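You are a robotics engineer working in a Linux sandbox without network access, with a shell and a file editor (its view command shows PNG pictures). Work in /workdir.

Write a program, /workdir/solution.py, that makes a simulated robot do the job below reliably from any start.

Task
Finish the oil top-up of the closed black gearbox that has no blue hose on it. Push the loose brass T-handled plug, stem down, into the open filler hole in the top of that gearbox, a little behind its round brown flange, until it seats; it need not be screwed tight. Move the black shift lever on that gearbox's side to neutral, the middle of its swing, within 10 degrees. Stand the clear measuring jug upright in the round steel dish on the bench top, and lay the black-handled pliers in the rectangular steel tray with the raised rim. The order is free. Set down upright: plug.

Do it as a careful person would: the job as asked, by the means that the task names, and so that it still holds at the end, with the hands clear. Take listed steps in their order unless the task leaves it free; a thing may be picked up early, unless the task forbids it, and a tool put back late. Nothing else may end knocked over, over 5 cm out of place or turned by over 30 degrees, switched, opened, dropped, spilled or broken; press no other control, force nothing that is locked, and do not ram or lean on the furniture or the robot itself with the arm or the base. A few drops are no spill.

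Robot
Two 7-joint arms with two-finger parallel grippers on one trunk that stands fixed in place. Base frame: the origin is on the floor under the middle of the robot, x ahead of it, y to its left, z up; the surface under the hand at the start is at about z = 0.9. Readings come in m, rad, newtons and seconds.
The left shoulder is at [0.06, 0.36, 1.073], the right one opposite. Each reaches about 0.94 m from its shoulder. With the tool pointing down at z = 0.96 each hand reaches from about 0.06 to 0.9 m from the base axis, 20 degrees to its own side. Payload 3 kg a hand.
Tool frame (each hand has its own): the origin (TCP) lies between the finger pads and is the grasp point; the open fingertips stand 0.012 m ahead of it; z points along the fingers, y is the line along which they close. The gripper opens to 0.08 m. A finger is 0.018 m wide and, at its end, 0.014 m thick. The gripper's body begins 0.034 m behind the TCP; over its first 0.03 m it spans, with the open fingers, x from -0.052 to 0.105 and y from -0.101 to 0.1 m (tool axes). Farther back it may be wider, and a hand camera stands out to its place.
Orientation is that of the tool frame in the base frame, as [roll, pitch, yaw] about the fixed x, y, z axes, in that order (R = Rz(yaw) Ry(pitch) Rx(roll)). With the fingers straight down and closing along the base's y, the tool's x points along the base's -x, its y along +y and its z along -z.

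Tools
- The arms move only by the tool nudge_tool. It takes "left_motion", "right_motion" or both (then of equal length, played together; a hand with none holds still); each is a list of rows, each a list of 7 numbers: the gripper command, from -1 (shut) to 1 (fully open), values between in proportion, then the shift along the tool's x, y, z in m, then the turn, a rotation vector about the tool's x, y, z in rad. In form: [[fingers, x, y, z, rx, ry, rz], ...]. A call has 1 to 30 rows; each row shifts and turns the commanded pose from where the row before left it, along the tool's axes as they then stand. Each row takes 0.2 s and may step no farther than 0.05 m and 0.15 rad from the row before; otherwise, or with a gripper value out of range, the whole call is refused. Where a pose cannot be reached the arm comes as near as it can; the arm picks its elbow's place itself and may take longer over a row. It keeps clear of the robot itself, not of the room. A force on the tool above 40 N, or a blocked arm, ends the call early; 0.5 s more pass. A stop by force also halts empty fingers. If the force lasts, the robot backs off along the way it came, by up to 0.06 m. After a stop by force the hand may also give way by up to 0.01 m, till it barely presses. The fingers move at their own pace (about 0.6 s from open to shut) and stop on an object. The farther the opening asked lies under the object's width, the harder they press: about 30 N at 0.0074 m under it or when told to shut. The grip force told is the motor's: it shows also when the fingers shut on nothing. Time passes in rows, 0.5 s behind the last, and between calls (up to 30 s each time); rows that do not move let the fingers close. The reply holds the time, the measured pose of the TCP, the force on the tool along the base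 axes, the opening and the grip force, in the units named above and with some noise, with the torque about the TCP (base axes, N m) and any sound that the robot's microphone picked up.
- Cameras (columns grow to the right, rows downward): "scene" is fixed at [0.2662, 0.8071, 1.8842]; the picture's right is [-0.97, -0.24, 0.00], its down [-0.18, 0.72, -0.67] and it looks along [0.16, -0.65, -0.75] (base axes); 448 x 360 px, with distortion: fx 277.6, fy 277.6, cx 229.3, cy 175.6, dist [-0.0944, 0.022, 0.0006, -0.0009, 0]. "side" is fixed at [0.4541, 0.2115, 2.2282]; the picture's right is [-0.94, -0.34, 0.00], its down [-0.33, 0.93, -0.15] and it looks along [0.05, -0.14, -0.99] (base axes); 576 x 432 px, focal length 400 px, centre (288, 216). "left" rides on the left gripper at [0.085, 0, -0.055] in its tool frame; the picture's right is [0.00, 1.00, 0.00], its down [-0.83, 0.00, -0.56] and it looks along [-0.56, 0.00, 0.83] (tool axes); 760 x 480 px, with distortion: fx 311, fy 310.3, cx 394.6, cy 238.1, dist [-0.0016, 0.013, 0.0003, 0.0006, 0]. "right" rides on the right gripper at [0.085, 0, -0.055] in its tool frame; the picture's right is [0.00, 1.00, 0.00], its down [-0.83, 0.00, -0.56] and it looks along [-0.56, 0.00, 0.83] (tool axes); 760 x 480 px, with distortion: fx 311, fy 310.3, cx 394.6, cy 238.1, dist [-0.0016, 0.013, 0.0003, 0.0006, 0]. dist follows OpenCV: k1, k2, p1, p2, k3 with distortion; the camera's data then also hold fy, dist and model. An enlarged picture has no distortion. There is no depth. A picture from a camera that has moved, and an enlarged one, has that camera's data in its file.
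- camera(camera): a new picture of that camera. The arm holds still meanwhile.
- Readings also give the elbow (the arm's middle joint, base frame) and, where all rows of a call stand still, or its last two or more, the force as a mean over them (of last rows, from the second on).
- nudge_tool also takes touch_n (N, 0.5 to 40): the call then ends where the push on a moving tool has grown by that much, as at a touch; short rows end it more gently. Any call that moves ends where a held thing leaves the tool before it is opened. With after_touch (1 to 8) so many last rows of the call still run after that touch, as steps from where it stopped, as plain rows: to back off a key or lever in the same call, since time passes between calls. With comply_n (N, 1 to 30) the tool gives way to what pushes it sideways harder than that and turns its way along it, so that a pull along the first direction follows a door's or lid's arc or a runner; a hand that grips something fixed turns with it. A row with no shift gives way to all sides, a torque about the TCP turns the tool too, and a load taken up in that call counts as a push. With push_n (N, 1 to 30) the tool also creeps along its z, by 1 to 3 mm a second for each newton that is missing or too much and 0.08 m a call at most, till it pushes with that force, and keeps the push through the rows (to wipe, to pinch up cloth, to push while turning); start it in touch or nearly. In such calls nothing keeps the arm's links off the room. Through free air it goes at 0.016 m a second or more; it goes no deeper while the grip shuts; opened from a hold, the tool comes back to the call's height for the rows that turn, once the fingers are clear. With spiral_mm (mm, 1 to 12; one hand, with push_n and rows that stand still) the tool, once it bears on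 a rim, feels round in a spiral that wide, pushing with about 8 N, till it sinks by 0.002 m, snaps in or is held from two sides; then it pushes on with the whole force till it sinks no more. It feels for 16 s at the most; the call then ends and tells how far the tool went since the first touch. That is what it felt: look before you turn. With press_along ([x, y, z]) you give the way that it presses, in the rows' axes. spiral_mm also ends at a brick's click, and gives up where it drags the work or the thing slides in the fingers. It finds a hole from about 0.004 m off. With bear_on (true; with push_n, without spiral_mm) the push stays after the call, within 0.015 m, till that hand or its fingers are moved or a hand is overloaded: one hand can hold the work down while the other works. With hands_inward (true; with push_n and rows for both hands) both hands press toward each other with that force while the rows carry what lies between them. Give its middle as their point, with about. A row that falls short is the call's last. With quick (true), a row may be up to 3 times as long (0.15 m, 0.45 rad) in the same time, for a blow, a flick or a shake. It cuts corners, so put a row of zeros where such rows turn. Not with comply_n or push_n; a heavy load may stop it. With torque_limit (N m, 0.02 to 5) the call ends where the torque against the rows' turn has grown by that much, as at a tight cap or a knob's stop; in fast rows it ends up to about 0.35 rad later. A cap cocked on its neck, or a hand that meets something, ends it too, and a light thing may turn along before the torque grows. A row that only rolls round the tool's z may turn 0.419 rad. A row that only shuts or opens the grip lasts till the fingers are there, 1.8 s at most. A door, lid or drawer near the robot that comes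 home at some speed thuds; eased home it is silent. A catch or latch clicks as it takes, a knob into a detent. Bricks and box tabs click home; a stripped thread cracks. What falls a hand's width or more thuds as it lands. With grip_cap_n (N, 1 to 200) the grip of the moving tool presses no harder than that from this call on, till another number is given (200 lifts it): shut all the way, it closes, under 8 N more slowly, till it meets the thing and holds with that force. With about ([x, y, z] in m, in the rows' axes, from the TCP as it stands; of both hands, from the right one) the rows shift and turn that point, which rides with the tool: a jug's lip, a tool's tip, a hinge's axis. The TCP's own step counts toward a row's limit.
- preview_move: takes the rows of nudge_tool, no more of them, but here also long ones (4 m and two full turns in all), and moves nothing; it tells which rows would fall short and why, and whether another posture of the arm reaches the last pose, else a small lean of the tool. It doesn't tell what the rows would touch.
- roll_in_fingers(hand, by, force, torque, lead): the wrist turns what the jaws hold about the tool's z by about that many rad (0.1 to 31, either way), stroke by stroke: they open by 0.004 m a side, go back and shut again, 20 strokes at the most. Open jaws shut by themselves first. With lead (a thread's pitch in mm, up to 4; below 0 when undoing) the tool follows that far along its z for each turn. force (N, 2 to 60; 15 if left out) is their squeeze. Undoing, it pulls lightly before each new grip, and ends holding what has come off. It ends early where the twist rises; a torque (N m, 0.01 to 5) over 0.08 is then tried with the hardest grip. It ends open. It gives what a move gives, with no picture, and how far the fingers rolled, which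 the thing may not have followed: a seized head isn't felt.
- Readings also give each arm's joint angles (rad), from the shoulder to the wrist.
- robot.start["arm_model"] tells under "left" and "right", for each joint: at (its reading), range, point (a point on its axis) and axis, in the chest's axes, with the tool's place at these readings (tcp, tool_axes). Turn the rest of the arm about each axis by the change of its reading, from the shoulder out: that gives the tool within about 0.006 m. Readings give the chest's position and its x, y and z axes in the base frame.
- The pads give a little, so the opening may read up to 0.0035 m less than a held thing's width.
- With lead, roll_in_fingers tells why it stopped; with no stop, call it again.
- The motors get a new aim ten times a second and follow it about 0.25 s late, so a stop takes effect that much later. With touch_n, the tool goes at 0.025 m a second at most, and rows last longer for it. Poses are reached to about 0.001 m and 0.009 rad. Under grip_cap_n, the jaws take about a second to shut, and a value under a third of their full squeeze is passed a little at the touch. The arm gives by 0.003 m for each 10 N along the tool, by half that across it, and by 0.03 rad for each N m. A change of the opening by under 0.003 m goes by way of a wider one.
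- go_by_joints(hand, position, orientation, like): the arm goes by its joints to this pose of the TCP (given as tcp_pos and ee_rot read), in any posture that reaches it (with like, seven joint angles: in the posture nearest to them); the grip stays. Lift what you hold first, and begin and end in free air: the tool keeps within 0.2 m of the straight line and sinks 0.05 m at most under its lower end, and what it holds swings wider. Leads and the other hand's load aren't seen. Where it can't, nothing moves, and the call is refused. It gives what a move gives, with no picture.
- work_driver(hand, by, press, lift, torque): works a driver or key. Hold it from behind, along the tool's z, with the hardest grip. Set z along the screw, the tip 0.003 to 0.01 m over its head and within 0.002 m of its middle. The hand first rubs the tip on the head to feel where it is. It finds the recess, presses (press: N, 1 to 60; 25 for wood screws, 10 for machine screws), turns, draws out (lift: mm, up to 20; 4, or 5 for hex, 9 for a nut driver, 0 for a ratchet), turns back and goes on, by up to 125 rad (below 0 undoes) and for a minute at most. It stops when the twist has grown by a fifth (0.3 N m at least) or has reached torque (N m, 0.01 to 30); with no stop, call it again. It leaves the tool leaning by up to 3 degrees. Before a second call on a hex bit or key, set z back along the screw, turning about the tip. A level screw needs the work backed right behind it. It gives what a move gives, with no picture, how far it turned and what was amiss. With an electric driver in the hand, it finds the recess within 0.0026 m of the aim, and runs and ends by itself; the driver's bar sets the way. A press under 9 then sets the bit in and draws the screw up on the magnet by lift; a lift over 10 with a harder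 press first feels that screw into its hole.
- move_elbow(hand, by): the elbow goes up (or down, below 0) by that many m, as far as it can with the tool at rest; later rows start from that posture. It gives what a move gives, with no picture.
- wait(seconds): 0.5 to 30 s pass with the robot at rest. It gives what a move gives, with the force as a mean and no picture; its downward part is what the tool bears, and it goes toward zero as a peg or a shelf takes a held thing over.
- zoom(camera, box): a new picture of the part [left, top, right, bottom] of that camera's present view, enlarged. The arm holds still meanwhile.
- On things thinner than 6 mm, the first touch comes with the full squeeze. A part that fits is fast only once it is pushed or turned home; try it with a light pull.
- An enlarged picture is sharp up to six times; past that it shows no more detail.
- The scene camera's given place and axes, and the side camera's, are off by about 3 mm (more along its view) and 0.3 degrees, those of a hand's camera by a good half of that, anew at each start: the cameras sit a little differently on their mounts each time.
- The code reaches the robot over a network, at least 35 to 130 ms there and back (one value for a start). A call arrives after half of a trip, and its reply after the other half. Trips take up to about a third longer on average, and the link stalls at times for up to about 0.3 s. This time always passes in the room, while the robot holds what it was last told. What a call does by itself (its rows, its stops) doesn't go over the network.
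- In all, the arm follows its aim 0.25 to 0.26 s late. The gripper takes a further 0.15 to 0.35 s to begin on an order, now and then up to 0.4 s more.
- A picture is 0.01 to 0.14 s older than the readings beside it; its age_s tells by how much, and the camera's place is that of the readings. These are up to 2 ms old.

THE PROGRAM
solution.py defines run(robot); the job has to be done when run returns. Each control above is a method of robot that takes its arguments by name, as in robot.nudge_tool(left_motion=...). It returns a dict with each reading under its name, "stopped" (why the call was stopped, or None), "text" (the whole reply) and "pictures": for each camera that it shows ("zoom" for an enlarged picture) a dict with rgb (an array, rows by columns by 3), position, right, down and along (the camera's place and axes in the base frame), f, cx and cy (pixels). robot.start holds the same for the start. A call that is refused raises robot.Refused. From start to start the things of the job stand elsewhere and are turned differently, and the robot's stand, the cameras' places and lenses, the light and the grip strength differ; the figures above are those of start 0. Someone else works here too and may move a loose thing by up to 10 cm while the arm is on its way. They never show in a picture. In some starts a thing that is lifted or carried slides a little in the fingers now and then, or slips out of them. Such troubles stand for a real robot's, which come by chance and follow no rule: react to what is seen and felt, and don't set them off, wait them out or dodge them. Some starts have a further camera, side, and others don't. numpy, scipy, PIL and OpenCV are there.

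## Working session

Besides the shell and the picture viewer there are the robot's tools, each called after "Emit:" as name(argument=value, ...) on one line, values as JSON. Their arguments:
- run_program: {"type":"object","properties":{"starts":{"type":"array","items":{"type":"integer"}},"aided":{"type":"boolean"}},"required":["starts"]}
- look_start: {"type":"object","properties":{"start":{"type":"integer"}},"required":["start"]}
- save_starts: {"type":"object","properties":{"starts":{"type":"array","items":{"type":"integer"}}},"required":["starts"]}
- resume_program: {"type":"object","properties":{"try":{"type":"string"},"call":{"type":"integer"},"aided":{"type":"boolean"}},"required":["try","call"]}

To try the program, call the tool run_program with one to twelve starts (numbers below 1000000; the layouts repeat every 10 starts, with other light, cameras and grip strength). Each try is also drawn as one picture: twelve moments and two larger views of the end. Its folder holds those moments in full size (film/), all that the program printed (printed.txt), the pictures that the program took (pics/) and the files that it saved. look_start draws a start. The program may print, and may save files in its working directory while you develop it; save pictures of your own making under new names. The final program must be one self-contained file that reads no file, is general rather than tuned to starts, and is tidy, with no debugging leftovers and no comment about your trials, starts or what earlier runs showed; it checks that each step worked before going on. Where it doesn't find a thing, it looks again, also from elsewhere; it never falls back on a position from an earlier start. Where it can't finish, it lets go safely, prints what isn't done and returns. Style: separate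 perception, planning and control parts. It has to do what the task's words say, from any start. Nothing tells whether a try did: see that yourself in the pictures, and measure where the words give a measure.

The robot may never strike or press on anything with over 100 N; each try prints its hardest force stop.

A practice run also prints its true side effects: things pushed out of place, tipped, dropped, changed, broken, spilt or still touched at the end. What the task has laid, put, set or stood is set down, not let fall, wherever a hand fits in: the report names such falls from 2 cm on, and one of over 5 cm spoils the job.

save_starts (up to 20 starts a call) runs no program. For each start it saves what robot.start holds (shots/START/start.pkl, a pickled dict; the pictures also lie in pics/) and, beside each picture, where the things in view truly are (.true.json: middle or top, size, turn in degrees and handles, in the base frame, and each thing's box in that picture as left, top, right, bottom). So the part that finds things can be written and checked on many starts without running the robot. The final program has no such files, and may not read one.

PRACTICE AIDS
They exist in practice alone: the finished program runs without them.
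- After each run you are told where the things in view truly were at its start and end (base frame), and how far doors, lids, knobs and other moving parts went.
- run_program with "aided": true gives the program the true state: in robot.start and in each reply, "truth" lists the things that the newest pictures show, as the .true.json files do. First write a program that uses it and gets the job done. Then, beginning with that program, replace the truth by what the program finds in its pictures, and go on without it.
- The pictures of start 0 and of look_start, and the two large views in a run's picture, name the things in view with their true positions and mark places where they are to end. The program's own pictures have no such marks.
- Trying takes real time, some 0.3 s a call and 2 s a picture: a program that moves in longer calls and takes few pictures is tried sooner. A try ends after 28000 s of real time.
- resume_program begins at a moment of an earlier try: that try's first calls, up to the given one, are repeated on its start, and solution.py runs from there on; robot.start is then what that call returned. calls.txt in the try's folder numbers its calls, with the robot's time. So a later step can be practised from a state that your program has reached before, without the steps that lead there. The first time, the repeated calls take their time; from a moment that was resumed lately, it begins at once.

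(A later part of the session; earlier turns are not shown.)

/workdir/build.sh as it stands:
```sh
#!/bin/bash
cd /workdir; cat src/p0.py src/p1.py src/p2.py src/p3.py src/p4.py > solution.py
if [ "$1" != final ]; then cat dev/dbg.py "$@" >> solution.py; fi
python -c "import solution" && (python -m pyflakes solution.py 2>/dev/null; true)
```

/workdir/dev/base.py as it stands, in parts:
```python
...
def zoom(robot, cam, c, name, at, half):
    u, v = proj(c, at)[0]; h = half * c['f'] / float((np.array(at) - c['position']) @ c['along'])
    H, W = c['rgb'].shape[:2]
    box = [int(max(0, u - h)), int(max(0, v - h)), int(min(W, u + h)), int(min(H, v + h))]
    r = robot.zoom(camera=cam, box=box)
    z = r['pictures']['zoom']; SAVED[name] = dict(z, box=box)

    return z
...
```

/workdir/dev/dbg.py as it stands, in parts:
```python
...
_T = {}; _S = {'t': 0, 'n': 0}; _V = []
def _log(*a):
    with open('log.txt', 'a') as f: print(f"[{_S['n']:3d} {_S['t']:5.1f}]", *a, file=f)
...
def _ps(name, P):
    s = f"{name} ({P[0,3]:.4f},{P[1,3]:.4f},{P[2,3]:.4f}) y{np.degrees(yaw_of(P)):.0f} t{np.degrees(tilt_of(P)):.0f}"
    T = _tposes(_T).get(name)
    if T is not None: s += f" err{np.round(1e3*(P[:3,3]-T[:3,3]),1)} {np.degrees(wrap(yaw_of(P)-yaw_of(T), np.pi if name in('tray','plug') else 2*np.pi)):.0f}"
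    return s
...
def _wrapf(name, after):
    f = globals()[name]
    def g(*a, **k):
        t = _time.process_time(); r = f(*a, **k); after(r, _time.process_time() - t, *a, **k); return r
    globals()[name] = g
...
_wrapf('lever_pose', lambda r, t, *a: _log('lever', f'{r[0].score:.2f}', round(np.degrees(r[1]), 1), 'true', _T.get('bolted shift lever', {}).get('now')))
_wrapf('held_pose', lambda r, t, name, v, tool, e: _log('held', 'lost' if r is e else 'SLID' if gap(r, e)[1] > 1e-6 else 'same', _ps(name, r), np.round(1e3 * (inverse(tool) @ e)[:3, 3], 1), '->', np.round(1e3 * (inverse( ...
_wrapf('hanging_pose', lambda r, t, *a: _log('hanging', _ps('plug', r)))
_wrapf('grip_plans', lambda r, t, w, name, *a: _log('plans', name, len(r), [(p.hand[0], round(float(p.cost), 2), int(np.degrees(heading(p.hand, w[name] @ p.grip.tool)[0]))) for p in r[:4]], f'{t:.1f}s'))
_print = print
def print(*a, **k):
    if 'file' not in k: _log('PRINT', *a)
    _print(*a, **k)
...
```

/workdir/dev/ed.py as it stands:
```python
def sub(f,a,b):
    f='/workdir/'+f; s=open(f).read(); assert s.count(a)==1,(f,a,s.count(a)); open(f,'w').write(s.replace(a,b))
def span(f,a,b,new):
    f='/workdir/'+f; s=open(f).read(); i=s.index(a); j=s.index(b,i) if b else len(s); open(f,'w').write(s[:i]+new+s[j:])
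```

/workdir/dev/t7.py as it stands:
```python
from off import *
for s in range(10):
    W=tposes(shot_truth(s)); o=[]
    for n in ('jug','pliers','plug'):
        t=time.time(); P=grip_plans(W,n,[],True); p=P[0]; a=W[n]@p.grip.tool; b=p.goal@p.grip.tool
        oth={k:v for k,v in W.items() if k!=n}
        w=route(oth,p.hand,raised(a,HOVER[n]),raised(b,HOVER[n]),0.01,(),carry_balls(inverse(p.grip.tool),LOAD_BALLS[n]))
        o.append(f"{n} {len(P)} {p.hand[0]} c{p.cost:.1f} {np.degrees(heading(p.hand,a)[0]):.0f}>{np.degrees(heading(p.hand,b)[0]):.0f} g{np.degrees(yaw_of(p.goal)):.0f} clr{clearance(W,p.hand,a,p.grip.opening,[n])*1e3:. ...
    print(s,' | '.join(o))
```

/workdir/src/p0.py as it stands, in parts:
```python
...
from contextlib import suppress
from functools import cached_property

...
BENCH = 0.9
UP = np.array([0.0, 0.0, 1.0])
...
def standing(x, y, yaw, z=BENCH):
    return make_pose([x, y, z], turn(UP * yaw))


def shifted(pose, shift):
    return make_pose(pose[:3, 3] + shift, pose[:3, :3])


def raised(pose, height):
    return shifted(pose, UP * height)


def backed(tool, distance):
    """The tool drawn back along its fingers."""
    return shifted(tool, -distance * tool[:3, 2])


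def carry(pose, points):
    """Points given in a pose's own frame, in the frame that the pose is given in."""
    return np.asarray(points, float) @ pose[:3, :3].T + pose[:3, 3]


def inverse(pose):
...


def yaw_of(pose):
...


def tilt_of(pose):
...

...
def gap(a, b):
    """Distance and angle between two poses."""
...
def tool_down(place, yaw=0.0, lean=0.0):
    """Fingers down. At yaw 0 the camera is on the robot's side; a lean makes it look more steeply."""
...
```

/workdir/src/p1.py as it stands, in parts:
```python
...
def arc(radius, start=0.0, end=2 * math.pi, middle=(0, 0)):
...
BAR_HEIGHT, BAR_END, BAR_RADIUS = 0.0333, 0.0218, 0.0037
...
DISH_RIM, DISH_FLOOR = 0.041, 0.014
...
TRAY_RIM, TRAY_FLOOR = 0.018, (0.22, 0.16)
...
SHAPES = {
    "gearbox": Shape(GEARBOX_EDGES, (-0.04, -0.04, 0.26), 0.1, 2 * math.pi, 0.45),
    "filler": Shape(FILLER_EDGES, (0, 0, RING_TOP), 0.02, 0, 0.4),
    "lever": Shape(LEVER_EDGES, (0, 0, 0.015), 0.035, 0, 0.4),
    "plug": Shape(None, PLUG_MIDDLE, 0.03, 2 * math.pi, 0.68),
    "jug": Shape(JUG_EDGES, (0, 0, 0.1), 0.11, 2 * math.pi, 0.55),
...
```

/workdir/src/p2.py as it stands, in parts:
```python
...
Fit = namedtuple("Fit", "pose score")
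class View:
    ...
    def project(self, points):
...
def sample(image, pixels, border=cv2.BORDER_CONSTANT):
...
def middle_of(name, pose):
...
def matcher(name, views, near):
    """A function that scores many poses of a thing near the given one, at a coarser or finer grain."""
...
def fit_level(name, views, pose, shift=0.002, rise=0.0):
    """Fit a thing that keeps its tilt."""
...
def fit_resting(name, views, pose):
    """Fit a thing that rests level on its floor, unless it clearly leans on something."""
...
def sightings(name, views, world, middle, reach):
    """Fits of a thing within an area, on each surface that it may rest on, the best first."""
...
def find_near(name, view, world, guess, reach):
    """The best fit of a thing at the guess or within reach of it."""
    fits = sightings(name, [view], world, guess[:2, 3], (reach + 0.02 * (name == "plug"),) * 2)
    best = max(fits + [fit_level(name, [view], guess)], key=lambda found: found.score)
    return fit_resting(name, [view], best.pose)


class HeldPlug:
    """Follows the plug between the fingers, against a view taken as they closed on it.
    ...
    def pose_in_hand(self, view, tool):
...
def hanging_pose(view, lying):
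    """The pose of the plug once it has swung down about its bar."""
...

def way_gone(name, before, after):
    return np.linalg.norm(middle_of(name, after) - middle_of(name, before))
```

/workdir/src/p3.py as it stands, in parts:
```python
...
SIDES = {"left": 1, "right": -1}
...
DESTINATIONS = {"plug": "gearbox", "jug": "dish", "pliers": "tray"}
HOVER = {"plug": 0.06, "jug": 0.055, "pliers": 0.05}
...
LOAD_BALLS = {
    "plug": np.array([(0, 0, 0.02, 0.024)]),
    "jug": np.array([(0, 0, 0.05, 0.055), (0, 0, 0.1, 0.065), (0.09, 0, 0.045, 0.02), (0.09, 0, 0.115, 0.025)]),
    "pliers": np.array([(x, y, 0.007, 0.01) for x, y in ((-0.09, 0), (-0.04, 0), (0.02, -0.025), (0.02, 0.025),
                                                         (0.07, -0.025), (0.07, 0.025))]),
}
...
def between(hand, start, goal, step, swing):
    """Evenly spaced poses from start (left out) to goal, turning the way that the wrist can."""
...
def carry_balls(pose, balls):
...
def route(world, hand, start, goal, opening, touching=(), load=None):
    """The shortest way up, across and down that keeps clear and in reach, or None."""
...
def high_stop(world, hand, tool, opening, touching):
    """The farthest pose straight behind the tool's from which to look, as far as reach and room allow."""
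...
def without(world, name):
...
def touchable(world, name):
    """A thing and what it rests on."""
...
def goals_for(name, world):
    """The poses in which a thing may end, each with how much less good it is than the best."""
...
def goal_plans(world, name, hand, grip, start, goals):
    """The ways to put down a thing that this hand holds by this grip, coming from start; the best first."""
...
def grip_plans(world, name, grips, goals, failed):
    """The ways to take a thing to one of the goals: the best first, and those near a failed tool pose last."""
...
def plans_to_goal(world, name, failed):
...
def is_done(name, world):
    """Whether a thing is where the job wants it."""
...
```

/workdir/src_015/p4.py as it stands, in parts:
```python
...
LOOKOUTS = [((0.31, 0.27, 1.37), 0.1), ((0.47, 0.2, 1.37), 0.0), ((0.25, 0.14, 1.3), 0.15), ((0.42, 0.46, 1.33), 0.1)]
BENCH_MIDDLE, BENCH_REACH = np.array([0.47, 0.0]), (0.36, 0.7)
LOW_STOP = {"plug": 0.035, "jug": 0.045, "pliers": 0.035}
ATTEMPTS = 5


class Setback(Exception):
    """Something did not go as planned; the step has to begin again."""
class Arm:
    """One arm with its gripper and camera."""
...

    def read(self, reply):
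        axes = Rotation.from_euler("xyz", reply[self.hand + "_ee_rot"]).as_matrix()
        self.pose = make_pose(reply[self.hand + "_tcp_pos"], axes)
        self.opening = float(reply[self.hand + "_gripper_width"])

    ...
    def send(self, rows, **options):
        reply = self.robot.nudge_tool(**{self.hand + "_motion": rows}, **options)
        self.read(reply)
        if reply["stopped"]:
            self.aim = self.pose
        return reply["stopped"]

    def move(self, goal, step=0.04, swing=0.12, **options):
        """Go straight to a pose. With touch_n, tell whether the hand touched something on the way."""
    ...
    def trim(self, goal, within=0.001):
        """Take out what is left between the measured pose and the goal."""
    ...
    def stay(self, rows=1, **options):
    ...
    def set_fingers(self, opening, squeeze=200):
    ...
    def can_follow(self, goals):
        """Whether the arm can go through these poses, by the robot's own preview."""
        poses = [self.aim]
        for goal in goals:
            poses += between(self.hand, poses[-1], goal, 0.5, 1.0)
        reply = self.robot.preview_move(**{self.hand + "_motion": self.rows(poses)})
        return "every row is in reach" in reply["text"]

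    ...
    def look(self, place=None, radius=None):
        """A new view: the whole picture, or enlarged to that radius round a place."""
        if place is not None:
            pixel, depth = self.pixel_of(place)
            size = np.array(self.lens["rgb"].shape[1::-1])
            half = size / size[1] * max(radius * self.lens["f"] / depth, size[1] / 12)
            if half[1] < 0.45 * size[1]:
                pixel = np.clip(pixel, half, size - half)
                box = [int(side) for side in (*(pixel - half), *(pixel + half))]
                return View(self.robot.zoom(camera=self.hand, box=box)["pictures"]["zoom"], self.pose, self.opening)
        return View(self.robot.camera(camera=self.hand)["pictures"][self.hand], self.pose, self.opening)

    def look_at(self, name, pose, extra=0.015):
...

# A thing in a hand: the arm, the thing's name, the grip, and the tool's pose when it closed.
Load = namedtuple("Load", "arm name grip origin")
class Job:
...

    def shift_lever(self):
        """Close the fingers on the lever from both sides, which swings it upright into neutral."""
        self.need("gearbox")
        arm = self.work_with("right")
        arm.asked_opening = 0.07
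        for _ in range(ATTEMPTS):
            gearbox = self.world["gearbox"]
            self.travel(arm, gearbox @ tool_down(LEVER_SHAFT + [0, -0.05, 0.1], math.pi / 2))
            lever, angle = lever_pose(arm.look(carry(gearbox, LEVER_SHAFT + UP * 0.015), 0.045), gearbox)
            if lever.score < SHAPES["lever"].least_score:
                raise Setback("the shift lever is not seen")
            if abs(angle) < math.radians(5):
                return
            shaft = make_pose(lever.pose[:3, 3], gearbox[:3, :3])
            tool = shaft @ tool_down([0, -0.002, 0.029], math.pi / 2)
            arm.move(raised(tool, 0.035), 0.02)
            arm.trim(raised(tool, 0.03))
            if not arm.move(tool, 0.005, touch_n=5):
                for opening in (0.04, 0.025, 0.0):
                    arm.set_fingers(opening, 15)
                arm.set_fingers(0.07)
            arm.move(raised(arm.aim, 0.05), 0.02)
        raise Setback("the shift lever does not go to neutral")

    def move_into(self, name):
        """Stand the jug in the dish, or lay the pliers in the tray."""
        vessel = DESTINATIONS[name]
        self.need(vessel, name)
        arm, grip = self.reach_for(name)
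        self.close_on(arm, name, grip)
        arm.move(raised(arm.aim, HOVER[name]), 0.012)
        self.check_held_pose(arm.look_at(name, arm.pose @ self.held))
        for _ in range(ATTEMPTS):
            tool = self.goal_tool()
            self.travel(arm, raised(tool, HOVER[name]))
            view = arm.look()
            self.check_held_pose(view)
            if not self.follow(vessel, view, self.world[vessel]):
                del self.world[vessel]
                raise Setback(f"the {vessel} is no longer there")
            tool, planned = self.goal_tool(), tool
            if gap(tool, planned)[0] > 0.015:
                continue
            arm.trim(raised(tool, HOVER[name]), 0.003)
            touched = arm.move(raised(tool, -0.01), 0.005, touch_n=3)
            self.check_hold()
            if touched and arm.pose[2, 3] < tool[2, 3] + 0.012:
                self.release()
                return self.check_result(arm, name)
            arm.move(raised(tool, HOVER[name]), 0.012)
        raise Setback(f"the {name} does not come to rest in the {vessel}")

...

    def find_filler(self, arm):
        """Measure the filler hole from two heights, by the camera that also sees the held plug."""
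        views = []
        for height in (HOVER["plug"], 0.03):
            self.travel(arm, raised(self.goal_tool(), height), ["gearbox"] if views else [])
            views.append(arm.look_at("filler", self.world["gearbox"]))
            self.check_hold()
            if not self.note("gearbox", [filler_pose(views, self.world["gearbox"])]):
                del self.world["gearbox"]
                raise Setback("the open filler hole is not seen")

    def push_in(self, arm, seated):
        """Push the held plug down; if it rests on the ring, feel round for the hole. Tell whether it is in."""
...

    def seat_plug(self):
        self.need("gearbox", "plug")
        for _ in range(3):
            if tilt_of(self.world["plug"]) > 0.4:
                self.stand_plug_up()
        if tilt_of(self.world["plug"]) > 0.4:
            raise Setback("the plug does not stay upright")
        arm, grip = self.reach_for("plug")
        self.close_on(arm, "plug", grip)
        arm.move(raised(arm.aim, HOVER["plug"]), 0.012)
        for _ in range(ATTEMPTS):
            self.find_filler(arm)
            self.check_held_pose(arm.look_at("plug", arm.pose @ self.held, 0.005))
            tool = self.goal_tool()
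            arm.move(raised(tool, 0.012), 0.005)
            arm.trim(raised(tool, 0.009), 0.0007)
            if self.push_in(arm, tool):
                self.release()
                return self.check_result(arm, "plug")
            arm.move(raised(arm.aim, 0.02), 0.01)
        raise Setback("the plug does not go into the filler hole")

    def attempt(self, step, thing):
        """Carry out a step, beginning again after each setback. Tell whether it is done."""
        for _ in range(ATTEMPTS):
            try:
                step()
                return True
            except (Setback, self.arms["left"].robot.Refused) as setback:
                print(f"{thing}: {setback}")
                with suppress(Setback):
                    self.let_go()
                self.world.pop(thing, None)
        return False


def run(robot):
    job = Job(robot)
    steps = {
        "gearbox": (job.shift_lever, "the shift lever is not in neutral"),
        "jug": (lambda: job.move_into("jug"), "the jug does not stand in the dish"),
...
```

```bash
cd /workdir/dev && cat > ch2.py <<'E'
from ed import *
sub('src/p0.py','from functools import cached_property','from functools import cached_property, partial')
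sub('src/p2.py','''    best = max(fits + [fit_level(name, [view], guess)], key=lambda found: found.score)
    return fit_resting(name, [view], best.pose)''','''    pose = max(fits + [fit_level(name, [view], guess)], key=lambda found: found.score).pose
    if name in ("plug", "tray"):
        pose = min(pose, pose @ standing(0, 0, math.pi, 0), key=lambda twin: gap(twin, guess)[1])
    return fit_resting(name, [view], pose)''')
F='src/p4.py'
sub(F,'''ATTEMPTS = 5
''','''# How far above its planned place a thing may touch down and still be inside its vessel.
REST_SLACK = {"jug": DISH_RIM - DISH_FLOOR - 0.006, "pliers": TRAY_RIM - 0.006}
SURE_MARGIN = 0.1
ATTEMPTS = 6
''')
sub(F,'''    def read(self, reply):''','''    def call(self, control, **arguments):
        try:
            return getattr(self.robot, control)(**arguments)
        except self.robot.Refused as refusal:
            raise Setback(f"refused: {refusal}") from refusal

    def read(self, reply):''')
sub(F,'self.robot.nudge_tool(**{','self.call("nudge_tool", **{')
sub(F,'self.robot.preview_move(**{','self.call("preview_move", **{')
sub(F,'self.robot.zoom(camera','self.call("zoom", camera')
sub(F,'self.robot.camera(camera','self.call("camera", camera')
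span(F,'# A thing in a hand','    def shift_lever','''# A thing in a hand: the arm, the thing's name, the plan, and the tool's pose when it closed.
Load = namedtuple("Load", "arm name plan origin")


class Job:
    """The steps of the job, and what is known of the things on the bench."""

    def __init__(self, robot):
        self.arms = {hand: Arm(robot, hand) for hand in SIDES}
        self.world = {}
        self.homes = {}
        self.false_places = {name: [] for name in SHAPES}
        self.failed_grips = []
        self.load = None
        self.held = None

    # ---- moving about

    def travel(self, arm, goal, touching=()):
        """Go round what is in the way, slowly when carrying something."""
        carrying = self.load is not None and self.load.arm is arm
        world, balls = self.world, None
        if carrying:
            world, balls = without(world, self.load.name), carry_balls(self.held, LOAD_BALLS[self.load.name])
        way = route(world, arm.hand, arm.aim, goal, max(arm.opening, arm.asked_opening), touching, balls)
        if way is None:
            raise Setback(f"no free way for the {arm.hand} hand")
        for pose in way:
            if carrying:
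                arm.move(pose, 0.022, 0.1)
                self.check_hold()
            else:
                arm.move(pose, 0.04, 0.13)

    def go_to_lookout(self, arm, number=0):
        place, lean = LOOKOUTS[number]
        goal = tool_down(np.multiply(place, [1, SIDES[arm.hand], 1]), 0, lean)
        if max(gap(arm.aim, goal)) > 0.02:
            self.travel(arm, goal)

    def work_with(self, hand):
        """The arm of this hand, once the other is out of its way."""
        for arm in self.arms.values():
            if arm.hand != hand:
                self.go_to_lookout(arm)
        return self.arms[hand]

    # ---- looking

    def look_out(self, number):
        """Both hands' views from one of the lookouts."""
        for arm in sorted(self.arms.values(), key=lambda arm: SIDES[arm.hand] * arm.pose[1, 3]):
            self.go_to_lookout(arm, number)
            if arm.opening < 0.07:
                arm.set_fingers(0.08)
        return [arm.look() for arm in self.arms.values()]

    def search(self, names):
        """Look over the bench, from one lookout after another, till the named things are clearly seen."""
        views, fits = [], {name: [] for name in names if name not in self.world}
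        for number in range(len(LOOKOUTS)):
            unsure = [name for name in fits if not any(is_sure(name, found) for found in fits[name])]
            if not unsure:
                return
            views = self.look_out(number) + views[:2]
            for name in unsure:
                guesses = sightings(name, views, self.world, BENCH_MIDDLE, BENCH_REACH)[:4]
                fits[name] += [self.look_closer(name, guess.pose, views[:2]) for guess in guesses
                               if guess.score > max(0.5 * SHAPES[name].least_score, 0.7 * guesses[0].score)]
                self.note(name, fits[name])

    def look_closer(self, name, guess, views, reach=0.015):
        """The fit near a likely place, enlarged by the camera that has it best in view.

        It counts for less each time that the place has proved false.
        """
        def in_view(view):
            spots = middle_of(name, guess) + np.insert(arc(SHAPES[name].radius)[::6], 2, 0, axis=1)
            return sample(view.free, view.project(spots)[None]).mean() - 0.3 * np.linalg.norm(spots[0] - view.eye)

        arm, _ = max(zip(self.arms.values(), views), key=lambda pair: in_view(pair[1]))
        pose, score = find_near(name, arm.look_at(name, guess, reach + 0.005), self.world, guess, reach)
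        return Fit(pose, score * 0.87 ** sum(way_gone(name, pose, false) < 0.03 for false in self.false_places[name]))

    def note(self, name, fits):
        """Note a thing's pose by the best of the fits. False if none is good enough."""
        good = [found for found in fits if found.score >= SHAPES[name].least_score]
        if good:
            self.world[name] = max(good, key=lambda found: found.score).pose
        return bool(good)

    def miss(self, name):
        """Forget a thing that is not where it was thought to be."""
        self.false_places[name].append(self.world.pop(name))
        raise Setback(f"no {name} where expected")

    def follow(self, name, view, reach=0.12):
        """Note a thing's pose anew from one view. Where the thing is expected, a poorer fit will do."""
        found = find_near(name, view, self.world, self.world[name], reach)
        if way_gone(name, self.world[name], found.pose) < 0.012:
            found = found._replace(score=found.score / 0.7)
        if not self.note(name, [found]):
            self.miss(name)

    def need(self, *names):
        self.search(names)
        for name in names:
            if name not in self.world:
                raise Setback(f"no {name} found")

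    def is_still_there(self, name, view):
        now = fit_level(name, [view], self.world[name])
        return now.score > 0.7 * SHAPES[name].least_score and way_gone(name, self.world[name], now.pose) < 0.006

    def has_stayed(self, name):
        """False if a thing that was put in its vessel, or the vessel, is now clearly seen elsewhere."""
        views = self.look_out(0)
        for thing in (DESTINATIONS[name], name):
            found = self.look_closer(thing, self.world[thing], views, 0.11)
            if is_sure(thing, found) and way_gone(thing, self.world[thing], found.pose) > 0.02:
                self.world[thing] = found.pose
        return is_done(name, self.world)

    # ---- taking

    def choose(self, name, planner):
        """The planner's best plan for a thing that the arm's joints allow, or None."""
        for plan in planner(self.world, name, self.failed_grips)[:8]:
            take, put = (pose @ plan.grip.tool for pose in (self.world[name], plan.goal))
            stops = [backed(take, HOVER[name]), take, backed(take, HOVER[name]), raised(put, HOVER[name]), put]
            if self.work_with(plan.hand).can_follow(stops):
                return plan
        return None

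    def come_down(self, arm, name, grip):
        """Lower the open fingers round a thing, looking at each stop. False if it has moved."""
        planned = self.world[name]
        arm.asked_opening = grip.opening
        self.travel(arm, high_stop(self.world, arm.hand, planned @ grip.tool, grip.opening, touchable(self.world, name)))
        views = [arm.look_at(name, planned, 0.1)]
        self.follow(name, views[0])
        if way_gone(name, planned, self.world[name]) > 0.02 or gap(planned, self.world[name])[1] > 0.3:
            return False
        low = backed(self.world[name] @ grip.tool, LOW_STOP[name])
        arm.move(low, 0.02)
        arm.trim(low, 0.0015)
        views.append(arm.look_at(name, self.world[name]))
        if not self.is_still_there(name, views[-1]):
            arm.move(backed(arm.aim, HOVER[name] - LOW_STOP[name]), 0.02)
            return False
        self.world[name] = fit_level(name, views, self.world[name], 0.001).pose
        tool = self.world[name] @ grip.tool
        arm.move(tool, 0.005, touch_n=3)
        if not self.is_still_there(name, arm.look_at(name, self.world[name])):
            arm.move(backed(arm.aim, HOVER[name]), 0.012)
            return False
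        if gap(arm.pose, tool)[0] > 0.006:
            self.failed_grips.append(tool)
            raise Setback(f"the hand met something on its way to the {name}")
        return True

    def close_on(self, arm, name, plan, squeeze):
        arm.set_fingers(0, squeeze)
        if arm.opening > plan.grip.widest - 0.002:
            arm.stay(5)
        if not plan.grip.narrowest < arm.opening < plan.grip.widest:
            self.failed_grips.append(arm.aim)
            raise Setback(f"the fingers did not close on the {name}")
        self.load = Load(arm, name, plan, arm.pose)
        self.held = inverse(arm.pose) @ self.world[name]
        self.homes.setdefault(name, self.world[name])

    def take(self, name, planner, squeeze=200):
        """Close a hand on a thing, planning anew whenever it has moved. False if the planner finds no way."""
        for _ in range(8):
            plan = self.choose(name, planner)
            if plan is None:
                return False
            arm = self.work_with(plan.hand)
            if self.come_down(arm, name, plan.grip):
                self.close_on(arm, name, plan, squeeze)
                return True
        raise Setback(f"no steady sight of the {name}")

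    def take_for_goal(self, name):
        """Take a thing by a grip that leads to its goal; if need be, first stand it up or bring it within reach."""
        for _ in range(ATTEMPTS):
            if self.take(name, plans_to_goal):
                return self.load.arm
            if name == "plug" and self.take(name, plans_to_stand, squeeze=4):
                self.stand_plug_up()
            elif self.take(name, partial(plans_to_put_aside, home=self.homes.get(name, self.world[name]))):
                self.lift()
                self.set_down(self.load.plan.goal @ self.load.plan.grip.tool)
            else:
                break
        raise Setback(f"no way to take the {name}")

    def lift(self):
        arm = self.load.arm
        arm.move(backed(arm.aim, HOVER[self.load.name]), 0.012)
        self.check_hold()

    def check_hold(self):
        arm, name, plan, _ = self.load
        if arm.opening < plan.grip.narrowest:
            self.load = None
            raise Setback(f"the {name} slipped out of the fingers")

    # ---- putting down

    def goal_tool(self):
        """The tool's pose at which the held thing is at its goal."""
        arm, name, plan, _ = self.load
        grip = plan.grip._replace(tool=inverse(self.held))
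        plans = goal_plans(self.world, name, arm.hand, grip, arm.aim, goals_for(name, self.world))
        for tool in (plan.goal @ grip.tool for plan in plans[:8]):
            if arm.can_follow([raised(tool, HOVER[name]), tool]):
                return tool
        raise Setback(f"the {DESTINATIONS[name]} is out of reach with the {name} held this way")

    def set_down(self, tool):
        """Carry the held thing to about this pose of the tool, and lower it till it touches."""
        arm, name = self.load[:2]
        self.travel(arm, raised(tool, HOVER[name]), list(DESTINATIONS.values()))
        arm.move(raised(tool, -0.012), 0.005, touch_n=3)
        self.release()

    def release(self):
        """Open the fingers, draw them back and look where the thing has come to rest. Give that view."""
        arm, name, plan, _ = self.load
        tool, self.world[name], self.load = arm.aim, arm.pose @ self.held, None
        arm.set_fingers(plan.grip.opening)
        arm.move(backed(tool, LOW_STOP[name]), 0.012)
        arm.move(high_stop(self.world, arm.hand, tool, arm.opening, [name]))
        view = arm.look_at(name, self.world[name], 0.04)
        self.follow(name, view, 0.04)
        return view

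    def leave_at_goal(self):
        name = self.load.name
        view = self.release()
        if name != "plug":
            self.follow(DESTINATIONS[name], view, 0.03)
        if not is_done(name, self.world):
            raise Setback(f"the {name} did not stay at the goal")

    def let_go(self):
        """After a setback: put a held thing back where it was taken, or else straight down, and free the hands."""
        with suppress(Setback):
            if self.load:
                self.check_hold()
                self.failed_grips.append(self.load.origin)
                self.set_down(self.load.origin)
        if self.load:
            arm = self.load.arm
            with suppress(Setback):
                arm.move(raised(arm.aim, BENCH - arm.aim[2, 3]), 0.005, touch_n=3)
            with suppress(Setback):
                self.release()
        for arm in self.arms.values():
            if arm.aim[2, 3] < LOOKOUTS[0][0][2] - 0.1:
                with suppress(Setback):
                    arm.set_fingers(max(arm.asked_opening, arm.opening + 0.015, 0.025))
                    arm.move(backed(arm.aim, 0.045), 0.005, touch_n=8)

    # ---- the steps

''')
sub(F,'''                raise Setback("the shift lever is not seen")''','''                self.miss("gearbox")''')
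span(F,'    def move_into','    def find_filler','''    def hover_over(self, vessel):
        """Carry the held thing to above its vessel, following that if it has moved. Give the tool's goal."""
        arm, name = self.load[:2]
        tool = self.goal_tool()
        for _ in range(ATTEMPTS):
            self.travel(arm, raised(tool, HOVER[name]))
            self.follow(vessel, arm.look())
            planned, tool = tool, self.goal_tool()
            distance, angle = gap(planned, tool)
            if distance < 0.015 and angle < 0.1:
                arm.trim(raised(tool, HOVER[name]), 0.003)
                return tool
        raise Setback(f"no steady sight of the {vessel}")

    def move_into(self, name):
        """Stand the jug in the dish, or lay the pliers in the tray."""
        vessel = DESTINATIONS[name]
        self.need(vessel, name)
        arm = self.take_for_goal(name)
        self.lift()
        tool = self.hover_over(vessel)
        touched = arm.move(raised(tool, -0.01), 0.005, touch_n=3)
        self.check_hold()
        if not touched or arm.pose[2, 3] > tool[2, 3] + REST_SLACK[name]:
            raise Setback(f"the {name} did not come to rest in the {vessel}")
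        self.leave_at_goal()

    def stand_plug_up(self):
        """Lift the plug, held lightly by the ends of its bar, so that it swings stem down, and stand it there."""
        arm = self.load.arm
        arm.move(raised(arm.aim, 0.036), 0.004)
        arm.stay(4, grip_cap_n=1)
        self.check_hold()
        lying = arm.pose @ self.held
        hanging = hanging_pose(arm.look_at("plug", lying, 0.02), lying)
        arm.move(raised(arm.aim, -0.03), 0.003, touch_n=1.5)
        foot = -BAR_HEIGHT * hanging[:3, 2]
        arm.move(shifted(arm.aim, [foot[0], foot[1], -0.001]), 0.002)
        bar = carry(arm.pose @ self.held, UP * BAR_HEIGHT)
        self.held = inverse(arm.pose) @ standing(*bar[:2], yaw_of(lying))
        self.release()

''')
sub(F,'''                del self.world["gearbox"]
                raise Setback("the open filler hole is not seen")''','''                self.miss("gearbox")''')
span(F,'    def seat_plug',None,'''    def seat_plug(self):
        self.need("gearbox", "plug")
        arm = self.take_for_goal("plug")
        watch = HeldPlug(arm.look_at("plug", self.world["plug"], 0.005), arm.pose, self.world["plug"])
        self.lift()
        for _ in range(3):
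            self.find_filler(arm)
            self.held = watch.pose_in_hand(arm.look_at("plug", arm.pose @ watch.first, 0.005), arm.pose)
            tool = self.goal_tool()
            if not arm.move(raised(tool, 0.012), 0.005, touch_n=4):
                arm.trim(raised(tool, 0.009), 0.0007)
            if self.push_in(arm, tool):
                return self.leave_at_goal()
            arm.move(raised(arm.aim, 0.02), 0.01)
        raise Setback("the plug did not go into the filler hole")

    def attempt(self, thing, step):
        """Carry out a step, beginning again after each setback. Tell whether it is done."""
        for _ in range(ATTEMPTS):
            try:
                step()
                return True
            except Setback as setback:
                print(f"{thing}: {setback}")
                self.let_go()
                self.world.pop(thing, None)
        return False


def run(robot):
    job = Job(robot)
    steps = {
        "gearbox": (job.shift_lever, "the shift lever is not in neutral"),
        "jug": (partial(job.move_into, "jug"), "the jug does not stand in the dish"),
        "pliers": (partial(job.move_into, "pliers"), "the pliers do not lie in the tray"),
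        "plug": (job.seat_plug, "the plug is not seated in the filler hole"),
    }
    with suppress(Setback):
        job.search(["gearbox", "dish", "tray", "jug", "pliers", "plug"])
    done = {thing: job.attempt(thing, step) for thing, (step, _) in steps.items()}
    for thing in ("jug", "pliers"):
        with suppress(Setback):
            if done[thing] and not job.has_stayed(thing):
                done[thing] = job.attempt(thing, steps[thing][0])
    for arm in job.arms.values():
        with suppress(Setback):
            job.go_to_lookout(arm)
    for thing, (_, complaint) in steps.items():
        if not done[thing]:
            print("Not done:", complaint)
''')
sub('src/p4.py','SURE_MARGIN = 0.1\n','')
sub('src/p2.py','''def way_gone(''','''def is_sure(name, found):
    return found.score > SHAPES[name].least_score + 0.1


def way_gone(''')
# debug tail
span('dev/dbg.py',"_wrapf('held_pose'","_wrapf('hanging_pose'",'''_pih = HeldPlug.pose_in_hand
def _pih2(s, v, tool):
    r = _pih(s, v, tool); _log('held', 'same' if r is s.first else 'SLID', _ps('plug', tool @ r), np.round(1e3 * s.first[:3, 3], 1), 'seen', np.round(1e3 * s.first_seen[:3, 3], 1), '->', np.round(1e3 * r[:3, 3], 1), 'score0', matcher('plug', [v], tool @ s.first_seen)((tool @ s.first_seen)[None]).round(2), 'true tilt', _T.get('oil filler plug', {}).get('tilt')); return r
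HeldPlug.pose_in_hand = _pih2
''')
sub('dev/dbg.py',"_wrapf('grip_plans', lambda r, t, w, name, *a: _log('plans', name, len(r),","for _n in ('plans_to_goal', 'plans_to_stand', 'plans_to_put_aside'): _wrapf(_n, lambda r, t, w, name, *a, _n=_n, **k: _log(_n, name, len(r),")
sub('dev/t7.py',"grip_plans(W,n,[],True)","plans_to_goal(W,n,[])")
sub('dev/t7.py',"w=route(oth,p.hand,raised(a,HOVER[n])","w=route(oth,p.hand,backed(a,HOVER[n])")
E
python ch2.py && cd .. && ./build.sh && cd dev && python t7.py
```

```text
0 jug 13 r c2.3 55>49 g-135 clr106 w2 0.3s | pliers 4 l c2.1 -114>-104 g94 clr34 w2 0.0s | plug 5 l c3.9 -90>-90 g-90 clr27 w2 0.0s
1 jug 11 r c2.2 94>49 g-135 clr140 w2 0.3s | pliers 3 l c2.6 66>-3 g15 clr32 w2 0.0s | plug 6 l c3.7 -90>-90 g-90 clr27 w2 0.1s
2 jug 20 r c3.4 176>49 g-135 clr149 w2 0.5s | pliers 4 l c1.9 -114>-25 g173 clr33 w2 0.0s | plug 3 l c3.6 -90>-90 g-90 clr27 w2 0.0s
3 jug 13 r c2.3 53>117 g135 clr148 w2 0.3s | pliers 4 l c2.7 -114>-101 g97 clr30 w2 0.0s | plug 3 r c3.9 90>90 g-90 clr27 w2 0.0s
4 jug 40 r c3.0 -7>131 g135 clr115 w2 0.5s | pliers 2 l c2.5 66>-14 g4 clr32 w2 0.0s | plug 6 l c3.3 -90>-90 g-90 clr27 w2 0.1s
5 jug 21 r c3.0 94>131 g135 clr113 w2 0.3s | pliers 2 l c1.9 -114>-102 g96 clr30 w2 0.0s | plug 3 l c3.6 -90>-90 g-90 clr27 w2 0.0s
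6 jug 12 r c1.9 93>49 g-135 clr144 w2 0.3s | pliers 4 l c1.8 -114>-109 g89 clr36 w2 0.0s | plug 6 l c3.3 -90>-90 g-90 clr27 w2 0.1s
7 jug 7 r c2.8 107>49 g-135 clr19 w3 0.2s | pliers 3 l c2.1 -82>-50 g116 clr37 w2 0.0s | plug 1 r c7.6 90>120 g-60 clr1 w2 0.0s
8 jug 40 r c2.3 -15>-19 g165 clr149 w2 0.5s | pliers 4 l c2.3 98>6 g-8 clr17 w2 0.0s | plug 5 l c2.9 -90>-90 g-90 clr27 w2 0.1s
9 jug 27 r c2.5 133>131 g135 clr106 w2 0.4s | pliers 2 l c2.2 66>10 g28 clr22 w2 0.0s | plug 3 l c3.6 -90>-90 g-90 clr27 w2 0.0s
```

```bash
cd /workdir/dev && cat > ch3.py <<'E'
from ed import *
F='src/p4.py'
sub(F,'''        self.search(names)
        for name in names:''','''        """Look for whatever is not known, and make sure that the named things are."""
        self.search(THINGS)
        for name in names:''')
sub(F,'''    with suppress(Setback):
        job.search(["gearbox", "dish", "tray", "jug", "pliers", "plug"])
''','')
sub(F,'''BENCH_MIDDLE, BENCH_REACH''' + ''' = np''','''THINGS = ["gearbox", "dish", "tray", "jug", "pliers", "plug"]
BENCH_MIDDLE, BENCH_REACH = np''')
E
python ch3.py; cat > drop.py <<'E'

# dev: forced drops along the carry, to practise recovery
_D = dict(thing='plug', drops=3, far=(0.02, 0.55))
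ATTEMPTS = 10
_rng = np.random.default_rng()
_mv = Arm.move
_TN = {'plug': 'oil filler plug', 'jug': 'measuring jug', 'pliers': 'circlip pliers'}
def _move(s, goal, *a, **k):
    j = _S['job']; L = j.load
    if L and L.arm is s and L.name == _D['thing'] and _D['drops'] and L.plan.grip.widest < 0.02:
        if _D.get('load') is not L: _D['load'] = L; _D['left'] = _rng.uniform(*_D['far'])
        d = gap(s.aim, goal)[0]
        if d > _D['left'] or 'touch_n' in k:
            if 'touch_n' not in k:
                P = between(s.hand, s.aim, goal, 0.005, 0.05); _mv(s, P[min(len(P) - 1, int(len(P) * _D['left'] / d))], *a)
            _D['drops'] -= 1; s.set_fingers(0.014); s.stay(3); s.set_fingers(0)
            _log('DROP at', s.pose[:3, 3]); _D['report'] = True
            j.check_hold()
        _D['left'] -= d
    return _mv(s, goal, *a, **k)
Arm.move = _move
_nd = Job.need
def _need(s, *a):
    try: _nd(s, *a)
    finally:
        if _D.pop('report', 0):
            t = _T.get(_TN[_D['thing']], {}); P = s.world.get(_D['thing'])
            _log('LIES', t.get('centre'), t.get('tilt'), t.get('yaw'), 'seen', None if P is None else (middle_of(_D['thing'], P).round(3), round(np.degrees(tilt_of(P)))), 'hole', s.world['gearbox'][:2, 3].round(3))
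Job.need = _need
def _run(robot):
    job = Job(robot); th = _D['thing']
    _print('done', job.attempt(th, job.seat_plug if th == 'plug' else partial(job.move_into, th)))
    if th != 'plug': _print('stayed', job.has_stayed(th))
    for arm in job.arms.values(): job.go_to_lookout(arm)
E
cd .. && ./build.sh dev/drop.py
```

```text
(no output)
```

Emit:
run_program(starts=[30,32,34,38], aided=true)

```text
start 30: the program ran to its end; ended at 272 s after 199 calls; force stops 0; side effects: gearbox b/cap was dropped, not set down; picture: runs/017_start30/film.png
truly, at the start (base frame, m): oil filler plug middle [0.44, 0.15, 0.918], turned -90.0 degrees; bolted gearbox middle [0.686, 0.03, 1.065], turned 90.0 degrees; bolted shift lever middle [0.615, -0.068, 1.171], turned to 31.9 degrees (shut -32.0, open 32.0); measuring jug middle [0.402, -0.18, 0.972], turned -129.0 degrees; parts dish top [0.611, -0.368, 0.914], turned -177.0 degrees; circlip pliers middle [0.572, 0.369, 0.905], turned -90.0 degrees; drying tray top [0.4, 0.416, 0.901], turned 94.0 degrees; inner mounting bolt middle [0.7, -0.157, 1.148], turned to 0.0 degrees (shut 0.0, open 14283.0); bolted output coupling middle [0.52, 0.01, 1.112], turned to 0.0 degrees (shut 0.0, open 360.0); bolt shank middle [0.7, -0.12, 1.148], slid to 0.0 (shut 0.0, open 0.063); outer mounting bolt middle [0.7, 0.233, 1.149], turned to 0.0 degrees (shut 0.0, open 9474.0); bolt shank middle [0.7, 0.206, 1.149], slid to 0.0 (shut 0.0, open 0.042)
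truly, at the end (base frame, m): oil filler plug middle [0.617, 0.046, 1.208], turned -176.0 degrees; bolted gearbox middle [0.686, 0.03, 1.065], turned 90.0 degrees; bolted shift lever middle [0.615, -0.068, 1.171], turned to 32.0 degrees (shut -32.0, open 32.0); measuring jug middle [0.402, -0.18, 0.972], turned -129.0 degrees; parts dish top [0.611, -0.368, 0.914], turned -177.0 degrees; circlip pliers middle [0.572, 0.369, 0.905], turned -90.0 degrees; drying tray top [0.4, 0.416, 0.901], turned 94.0 degrees; bolted output coupling middle [0.52, 0.01, 1.112], turned to -0.0 degrees (shut 0.0, open 360.0); outer mounting bolt middle [0.7, 0.233, 1.149], turned to 0.0 degrees (shut 0.0, open 9474.0)
truly, parts that move: bolted shift lever turns from -32 (shut) to 32 (open) degrees: 31.9 at the start, 31.9 to 32 on the way, 32 at the end; inner mounting bolt turns from 0 (shut) to 14283 (open) degrees: 0 at the start, 0 to 0 on the way, 0 at the end; bolted output coupling turns from 0 (shut) to 360 (open) degrees: 0 at the start, 0 to 0 on the way, -0 at the end; bolt shank slides from 0 (shut) to 63 (open) mm: 0 at the start, 0 to 0 on the way, 0 at the end; outer mounting bolt turns from 0 (shut) to 9474 (open) degrees: 0 at the start, 0 to 0 on the way, 0 at the end; bolt shank slides from 0 (shut) to 42 (open) mm: 0 at the start, 0 to 0 on the way, 0 at the end; pliers handle turns from 0 (shut) to 14 (open) degrees: -0 at the start, -0 to -0 on the way, -0 at the end; spanners drawer slides from 0 (shut) to 400 (open) mm: 0 at the start, 0 to 0 on the way, 0 at the end
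plug: the plug slipped out of the fingers
plug: the plug slipped out of the fingers
plug: the plug slipped out of the fingers
plug: the plug slipped out of the fingers
done True

start 32: the program ran to its end; ended at 67 s after 81 calls; force stops 0; side effects: gearbox b/cap tipped; gearbox b/cap was dropped, not set down; picture: runs/017_start32/film.png
truly, at the start (base frame, m): oil filler plug middle [0.44, 0.2, 0.918], turned -90.0 degrees; bolted gearbox middle [0.686, 0.08, 1.065], turned 90.0 degrees; bolted shift lever middle [0.615, -0.018, 1.171], turned to 31.9 degrees (shut -32.0, open 32.0); measuring jug middle [0.35, -0.194, 0.972], turned -8.0 degrees; parts dish top [0.672, -0.245, 0.914], turned 101.0 degrees; circlip pliers middle [0.572, 0.419, 0.905], turned -90.0 degrees; drying tray top [0.373, 0.48, 0.901], turned -7.0 degrees; bolted output coupling middle [0.52, 0.06, 1.112], turned to 0.0 degrees (shut 0.0, open 360.0); bolt shank middle [0.7, 0.256, 1.149], slid to 0.0 (shut 0.0, open 0.042); outer mounting bolt middle [0.7, 0.283, 1.149], turned to 0.0 degrees (shut 0.0, open 9474.0)
truly, at the end (base frame, m): oil filler plug middle [0.716, 0.285, 0.91], turned -169.0 degrees; bolted gearbox middle [0.686, 0.08, 1.065], turned 90.0 degrees; bolted shift lever middle [0.615, -0.018, 1.171], turned to 31.9 degrees (shut -32.0, open 32.0); measuring jug middle [0.35, -0.194, 0.972], turned -8.0 degrees; parts dish top [0.672, -0.245, 0.914], turned 101.0 degrees; circlip pliers middle [0.572, 0.419, 0.905], turned -90.0 degrees; drying tray top [0.373, 0.48, 0.901], turned -7.0 degrees; bolted output coupling middle [0.52, 0.06, 1.112], turned to -0.0 degrees (shut 0.0, open 360.0); outer mounting bolt middle [0.7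, 0.283, 1.149], turned to 0.0 degrees (shut 0.0, open 9474.0); bolt shank middle [0.7, 0.256, 1.149], slid to 0.0 (shut 0.0, open 0.042)
truly, parts that move: bolted shift lever turns from -32 (shut) to 32 (open) degrees: 31.9 at the start, 31.9 to 31.9 on the way, 31.9 at the end; bolted output coupling turns from 0 (shut) to 360 (open) degrees: 0 at the start, 0 to 0 on the way, -0 at the end; bolt shank slides from 0 (shut) to 42 (open) mm: 0 at the start, 0 to 0 on the way, 0 at the end; outer mounting bolt turns from 0 (shut) to 9474 (open) degrees: 0 at the start, 0 to 0 on the way, 0 at the end; bolt shank slides from 0 (shut) to 63 (open) mm: 0 at the start, 0 to 0 on the way, 0 at the end; inner mounting bolt turns from 0 (shut) to 14283 (open) degrees: 0 at the start, 0 to 0 on the way, 0 at the end; pliers handle turns from 0 (shut) to 14 (open) degrees: -0 at the start, -0 to -0 on the way, -0 at the end; bolted input shaft turns from 0 (shut) to 360 (open) degrees: 0 at the start, 0 to 0 on the way, 0 at the end
plug: the plug slipped out of the fingers
plug: no free way for the left hand
plug: no free way for the left hand
plug: no free way for the left hand
plug: no free way for the left hand
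plug: no free way for the left hand
plug: no free way for the left hand
plug: no free way for the left hand
plug: no free way for the left hand
plug: no free way for the left hand
done False

start 34: the program ran to its end; ended at 287 s after 262 calls; force stops 0; side effects: gearbox b/cap tipped; gearbox b/cap was dropped, not set down; picture: runs/017_start34/film.png
truly, at the start (base frame, m): oil filler plug middle [0.39, 0.15, 0.918], turned -90.0 degrees; bolted gearbox middle [0.636, 0.03, 1.065], turned 90.0 degrees; bolted shift lever middle [0.565, -0.067, 1.171], turned to 31.9 degrees (shut -32.0, open 32.0); measuring jug middle [0.291, -0.18, 0.972], turned -3.0 degrees; parts dish top [0.549, -0.299, 0.914], turned 85.0 degrees; circlip pliers middle [0.521, 0.369, 0.905], turned -90.0 degrees; drying tray top [0.347, 0.283, 0.901], turned -176.0 degrees; inner mounting bolt middle [0.65, -0.157, 1.148], turned to 0.0 degrees (shut 0.0, open 14283.0); bolt shank middle [0.65, -0.12, 1.148], slid to 0.0 (shut 0.0, open 0.063); bolted output coupling middle [0.47, 0.01, 1.112], turned to 0.0 degrees (shut 0.0, open 360.0); bolt shank middle [0.65, 0.207, 1.149], slid to 0.0 (shut 0.0, open 0.042); outer mounting bolt middle [0.65, 0.233, 1.149], turned to 0.0 degrees (shut 0.0, open 9474.0)
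truly, at the end (base frame, m): oil filler plug middle [0.352, -0.182, 0.915], turned 97.0 degrees; bolted gearbox middle [0.636, 0.03, 1.065], turned 90.0 degrees; bolted shift lever middle [0.565, -0.067, 1.171], turned to 31.9 degrees (shut -32.0, open 32.0); measuring jug middle [0.291, -0.18, 0.972], turned -4.0 degrees; parts dish top [0.549, -0.299, 0.914], turned 85.0 degrees; circlip pliers middle [0.521, 0.369, 0.905], turned -90.0 degrees; drying tray top [0.347, 0.283, 0.901], turned -176.0 degrees; bolted output coupling middle [0.47, 0.01, 1.112], turned to 0.0 degrees (shut 0.0, open 360.0); outer mounting bolt middle [0.65, 0.233, 1.149], turned to 0.0 degrees (shut 0.0, open 9474.0); bolt shank middle [0.65, 0.207, 1.149], slid to 0.0 (shut 0.0, open 0.042); inner mounting bolt middle [0.65, -0.157, 1.148], turned to 0.0 degrees (shut 0.0, open 14283.0); bolt shank middle [0.65, -0.12, 1.148], slid to 0.0 (shut 0.0, open 0.063)
truly, parts that move: bolted shift lever turns from -32 (shut) to 32 (open) degrees: 31.9 at the start, 31.9 to 31.9 on the way, 31.9 at the end; inner mounting bolt turns from 0 (shut) to 14283 (open) degrees: 0 at the start, 0 to 0 on the way, 0 at the end; bolt shank slides from 0 (shut) to 63 (open) mm: 0 at the start, 0 to 0 on the way, 0 at the end; bolted output coupling turns from 0 (shut) to 360 (open) degrees: 0 at the start, 0 to 0 on the way, 0 at the end; bolt shank slides from 0 (shut) to 42 (open) mm: 0 at the start, 0 to 0 on the way, 0 at the end; outer mounting bolt turns from 0 (shut) to 9474 (open) degrees: 0 at the start, 0 to 0 on the way, 0 at the end; pliers handle turns from 0 (shut) to 14 (open) degrees: -0 at the start, -0 to -0 on the way, -0 at the end; spanners drawer slides from 0 (shut) to 400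 (open) mm: 0 at the start, 0 to 0 on the way, 0 at the end
plug: the plug slipped out of the fingers
plug: the plug slipped out of the fingers
plug: stopped in row 1 (left hand): the held thing left the tool; the commanded pose is now the measured one
plug: the plug slipped out of the fingers
plug: the plug slipped out of the fingers
plug: no way to take the plug
plug: no way to take the plug
plug: no way to take the plug
plug: no way to take the plug
plug: no way to take the plug
done False

start 38: the program ran to its end; ended at 101 s after 95 calls; force stops 0; side effects: gearbox b/cap tipped; gearbox b/cap was dropped, not set down; picture: runs/017_start38/film.png
truly, at the start (base frame, m): oil filler plug middle [0.39, 0.2, 0.918], turned -90.0 degrees; bolted gearbox middle [0.636, 0.08, 1.065], turned 90.0 degrees; bolted shift lever middle [0.565, -0.017, 1.171], turned to 31.9 degrees (shut -32.0, open 32.0); measuring jug middle [0.318, -0.184, 0.972], turned 169.0 degrees; parts dish top [0.622, -0.226, 0.914], turned 16.0 degrees; circlip pliers middle [0.521, 0.419, 0.905], turned -90.0 degrees; drying tray top [0.318, 0.469, 0.901], turned 172.0 degrees; bolted output coupling middle [0.47, 0.06, 1.112], turned to 0.0 degrees (shut 0.0, open 360.0); bolt shank middle [0.65, 0.257, 1.149], slid to 0.0 (shut 0.0, open 0.042); outer mounting bolt middle [0.65, 0.283, 1.149], turned to 0.0 degrees (shut 0.0, open 9474.0); bolt shank middle [0.65, -0.07, 1.148], slid to 0.0 (shut 0.0, open 0.063); inner mounting bolt middle [0.65, -0.107, 1.148], turned to 0.0 degrees (shut 0.0, open 14283.0); clutch spring middle [0.812, 0.347, 1.189], turned -82.0 degrees; clutch spring middle [0.815, 0.325, 1.165], turned -82.0 degrees; clutch spring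 middle [0.799, 0.437, 1.195], turned -82.0 degrees; clutch spring middle [0.817, 0.315, 1.142], turned -82.0 degrees
truly, at the end (base frame, m): oil filler plug middle [0.545, 0.408, 0.91], turned -116.0 degrees; bolted gearbox middle [0.636, 0.08, 1.065], turned 90.0 degrees; bolted shift lever middle [0.565, -0.017, 1.171], turned to 31.9 degrees (shut -32.0, open 32.0); measuring jug middle [0.318, -0.184, 0.972], turned 169.0 degrees; parts dish top [0.622, -0.226, 0.914], turned 16.0 degrees; circlip pliers middle [0.52, 0.419, 0.905], turned -91.0 degrees; drying tray top [0.318, 0.469, 0.901], turned 172.0 degrees; bolted output coupling middle [0.47, 0.06, 1.112], turned to 0.0 degrees (shut 0.0, open 360.0); bolt shank middle [0.65, 0.257, 1.149], slid to 0.0 (shut 0.0, open 0.042); outer mounting bolt middle [0.65, 0.283, 1.149], turned to 0.0 degrees (shut 0.0, open 9474.0); inner mounting bolt middle [0.65, -0.107, 1.148], turned to 0.0 degrees (shut 0.0, open 14283.0)
truly, parts that move: bolted shift lever turns from -32 (shut) to 32 (open) degrees: 31.9 at the start, 31.9 to 31.9 on the way, 31.9 at the end; bolted output coupling turns from 0 (shut) to 360 (open) degrees: 0 at the start, 0 to 0 on the way, 0 at the end; bolt shank slides from 0 (shut) to 42 (open) mm: 0 at the start, 0 to 0 on the way, 0 at the end; outer mounting bolt turns from 0 (shut) to 9474 (open) degrees: 0 at the start, 0 to 0 on the way, 0 at the end; bolt shank slides from 0 (shut) to 63 (open) mm: 0 at the start, 0 to 0 on the way, 0 at the end; inner mounting bolt turns from 0 (shut) to 14283 (open) degrees: 0 at the start, 0 to 0 on the way, 0 at the end; bolted input shaft turns from 0 (shut) to 360 (open) degrees: 0 at the start, 0 to 0 on the way, 0 at the end;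 pliers handle turns from 0 (shut) to 14 (open) degrees: -0 at the start, -0 to -0 on the way, -0 at the end
plug: the plug slipped out of the fingers
plug: no way to take the plug
plug: no way to take the plug
plug: no way to take the plug
plug: no way to take the plug
plug: no way to take the plug
plug: no way to take the plug
plug: no way to take the plug
plug: no way to take the plug
plug: no way to take the plug
done False
```

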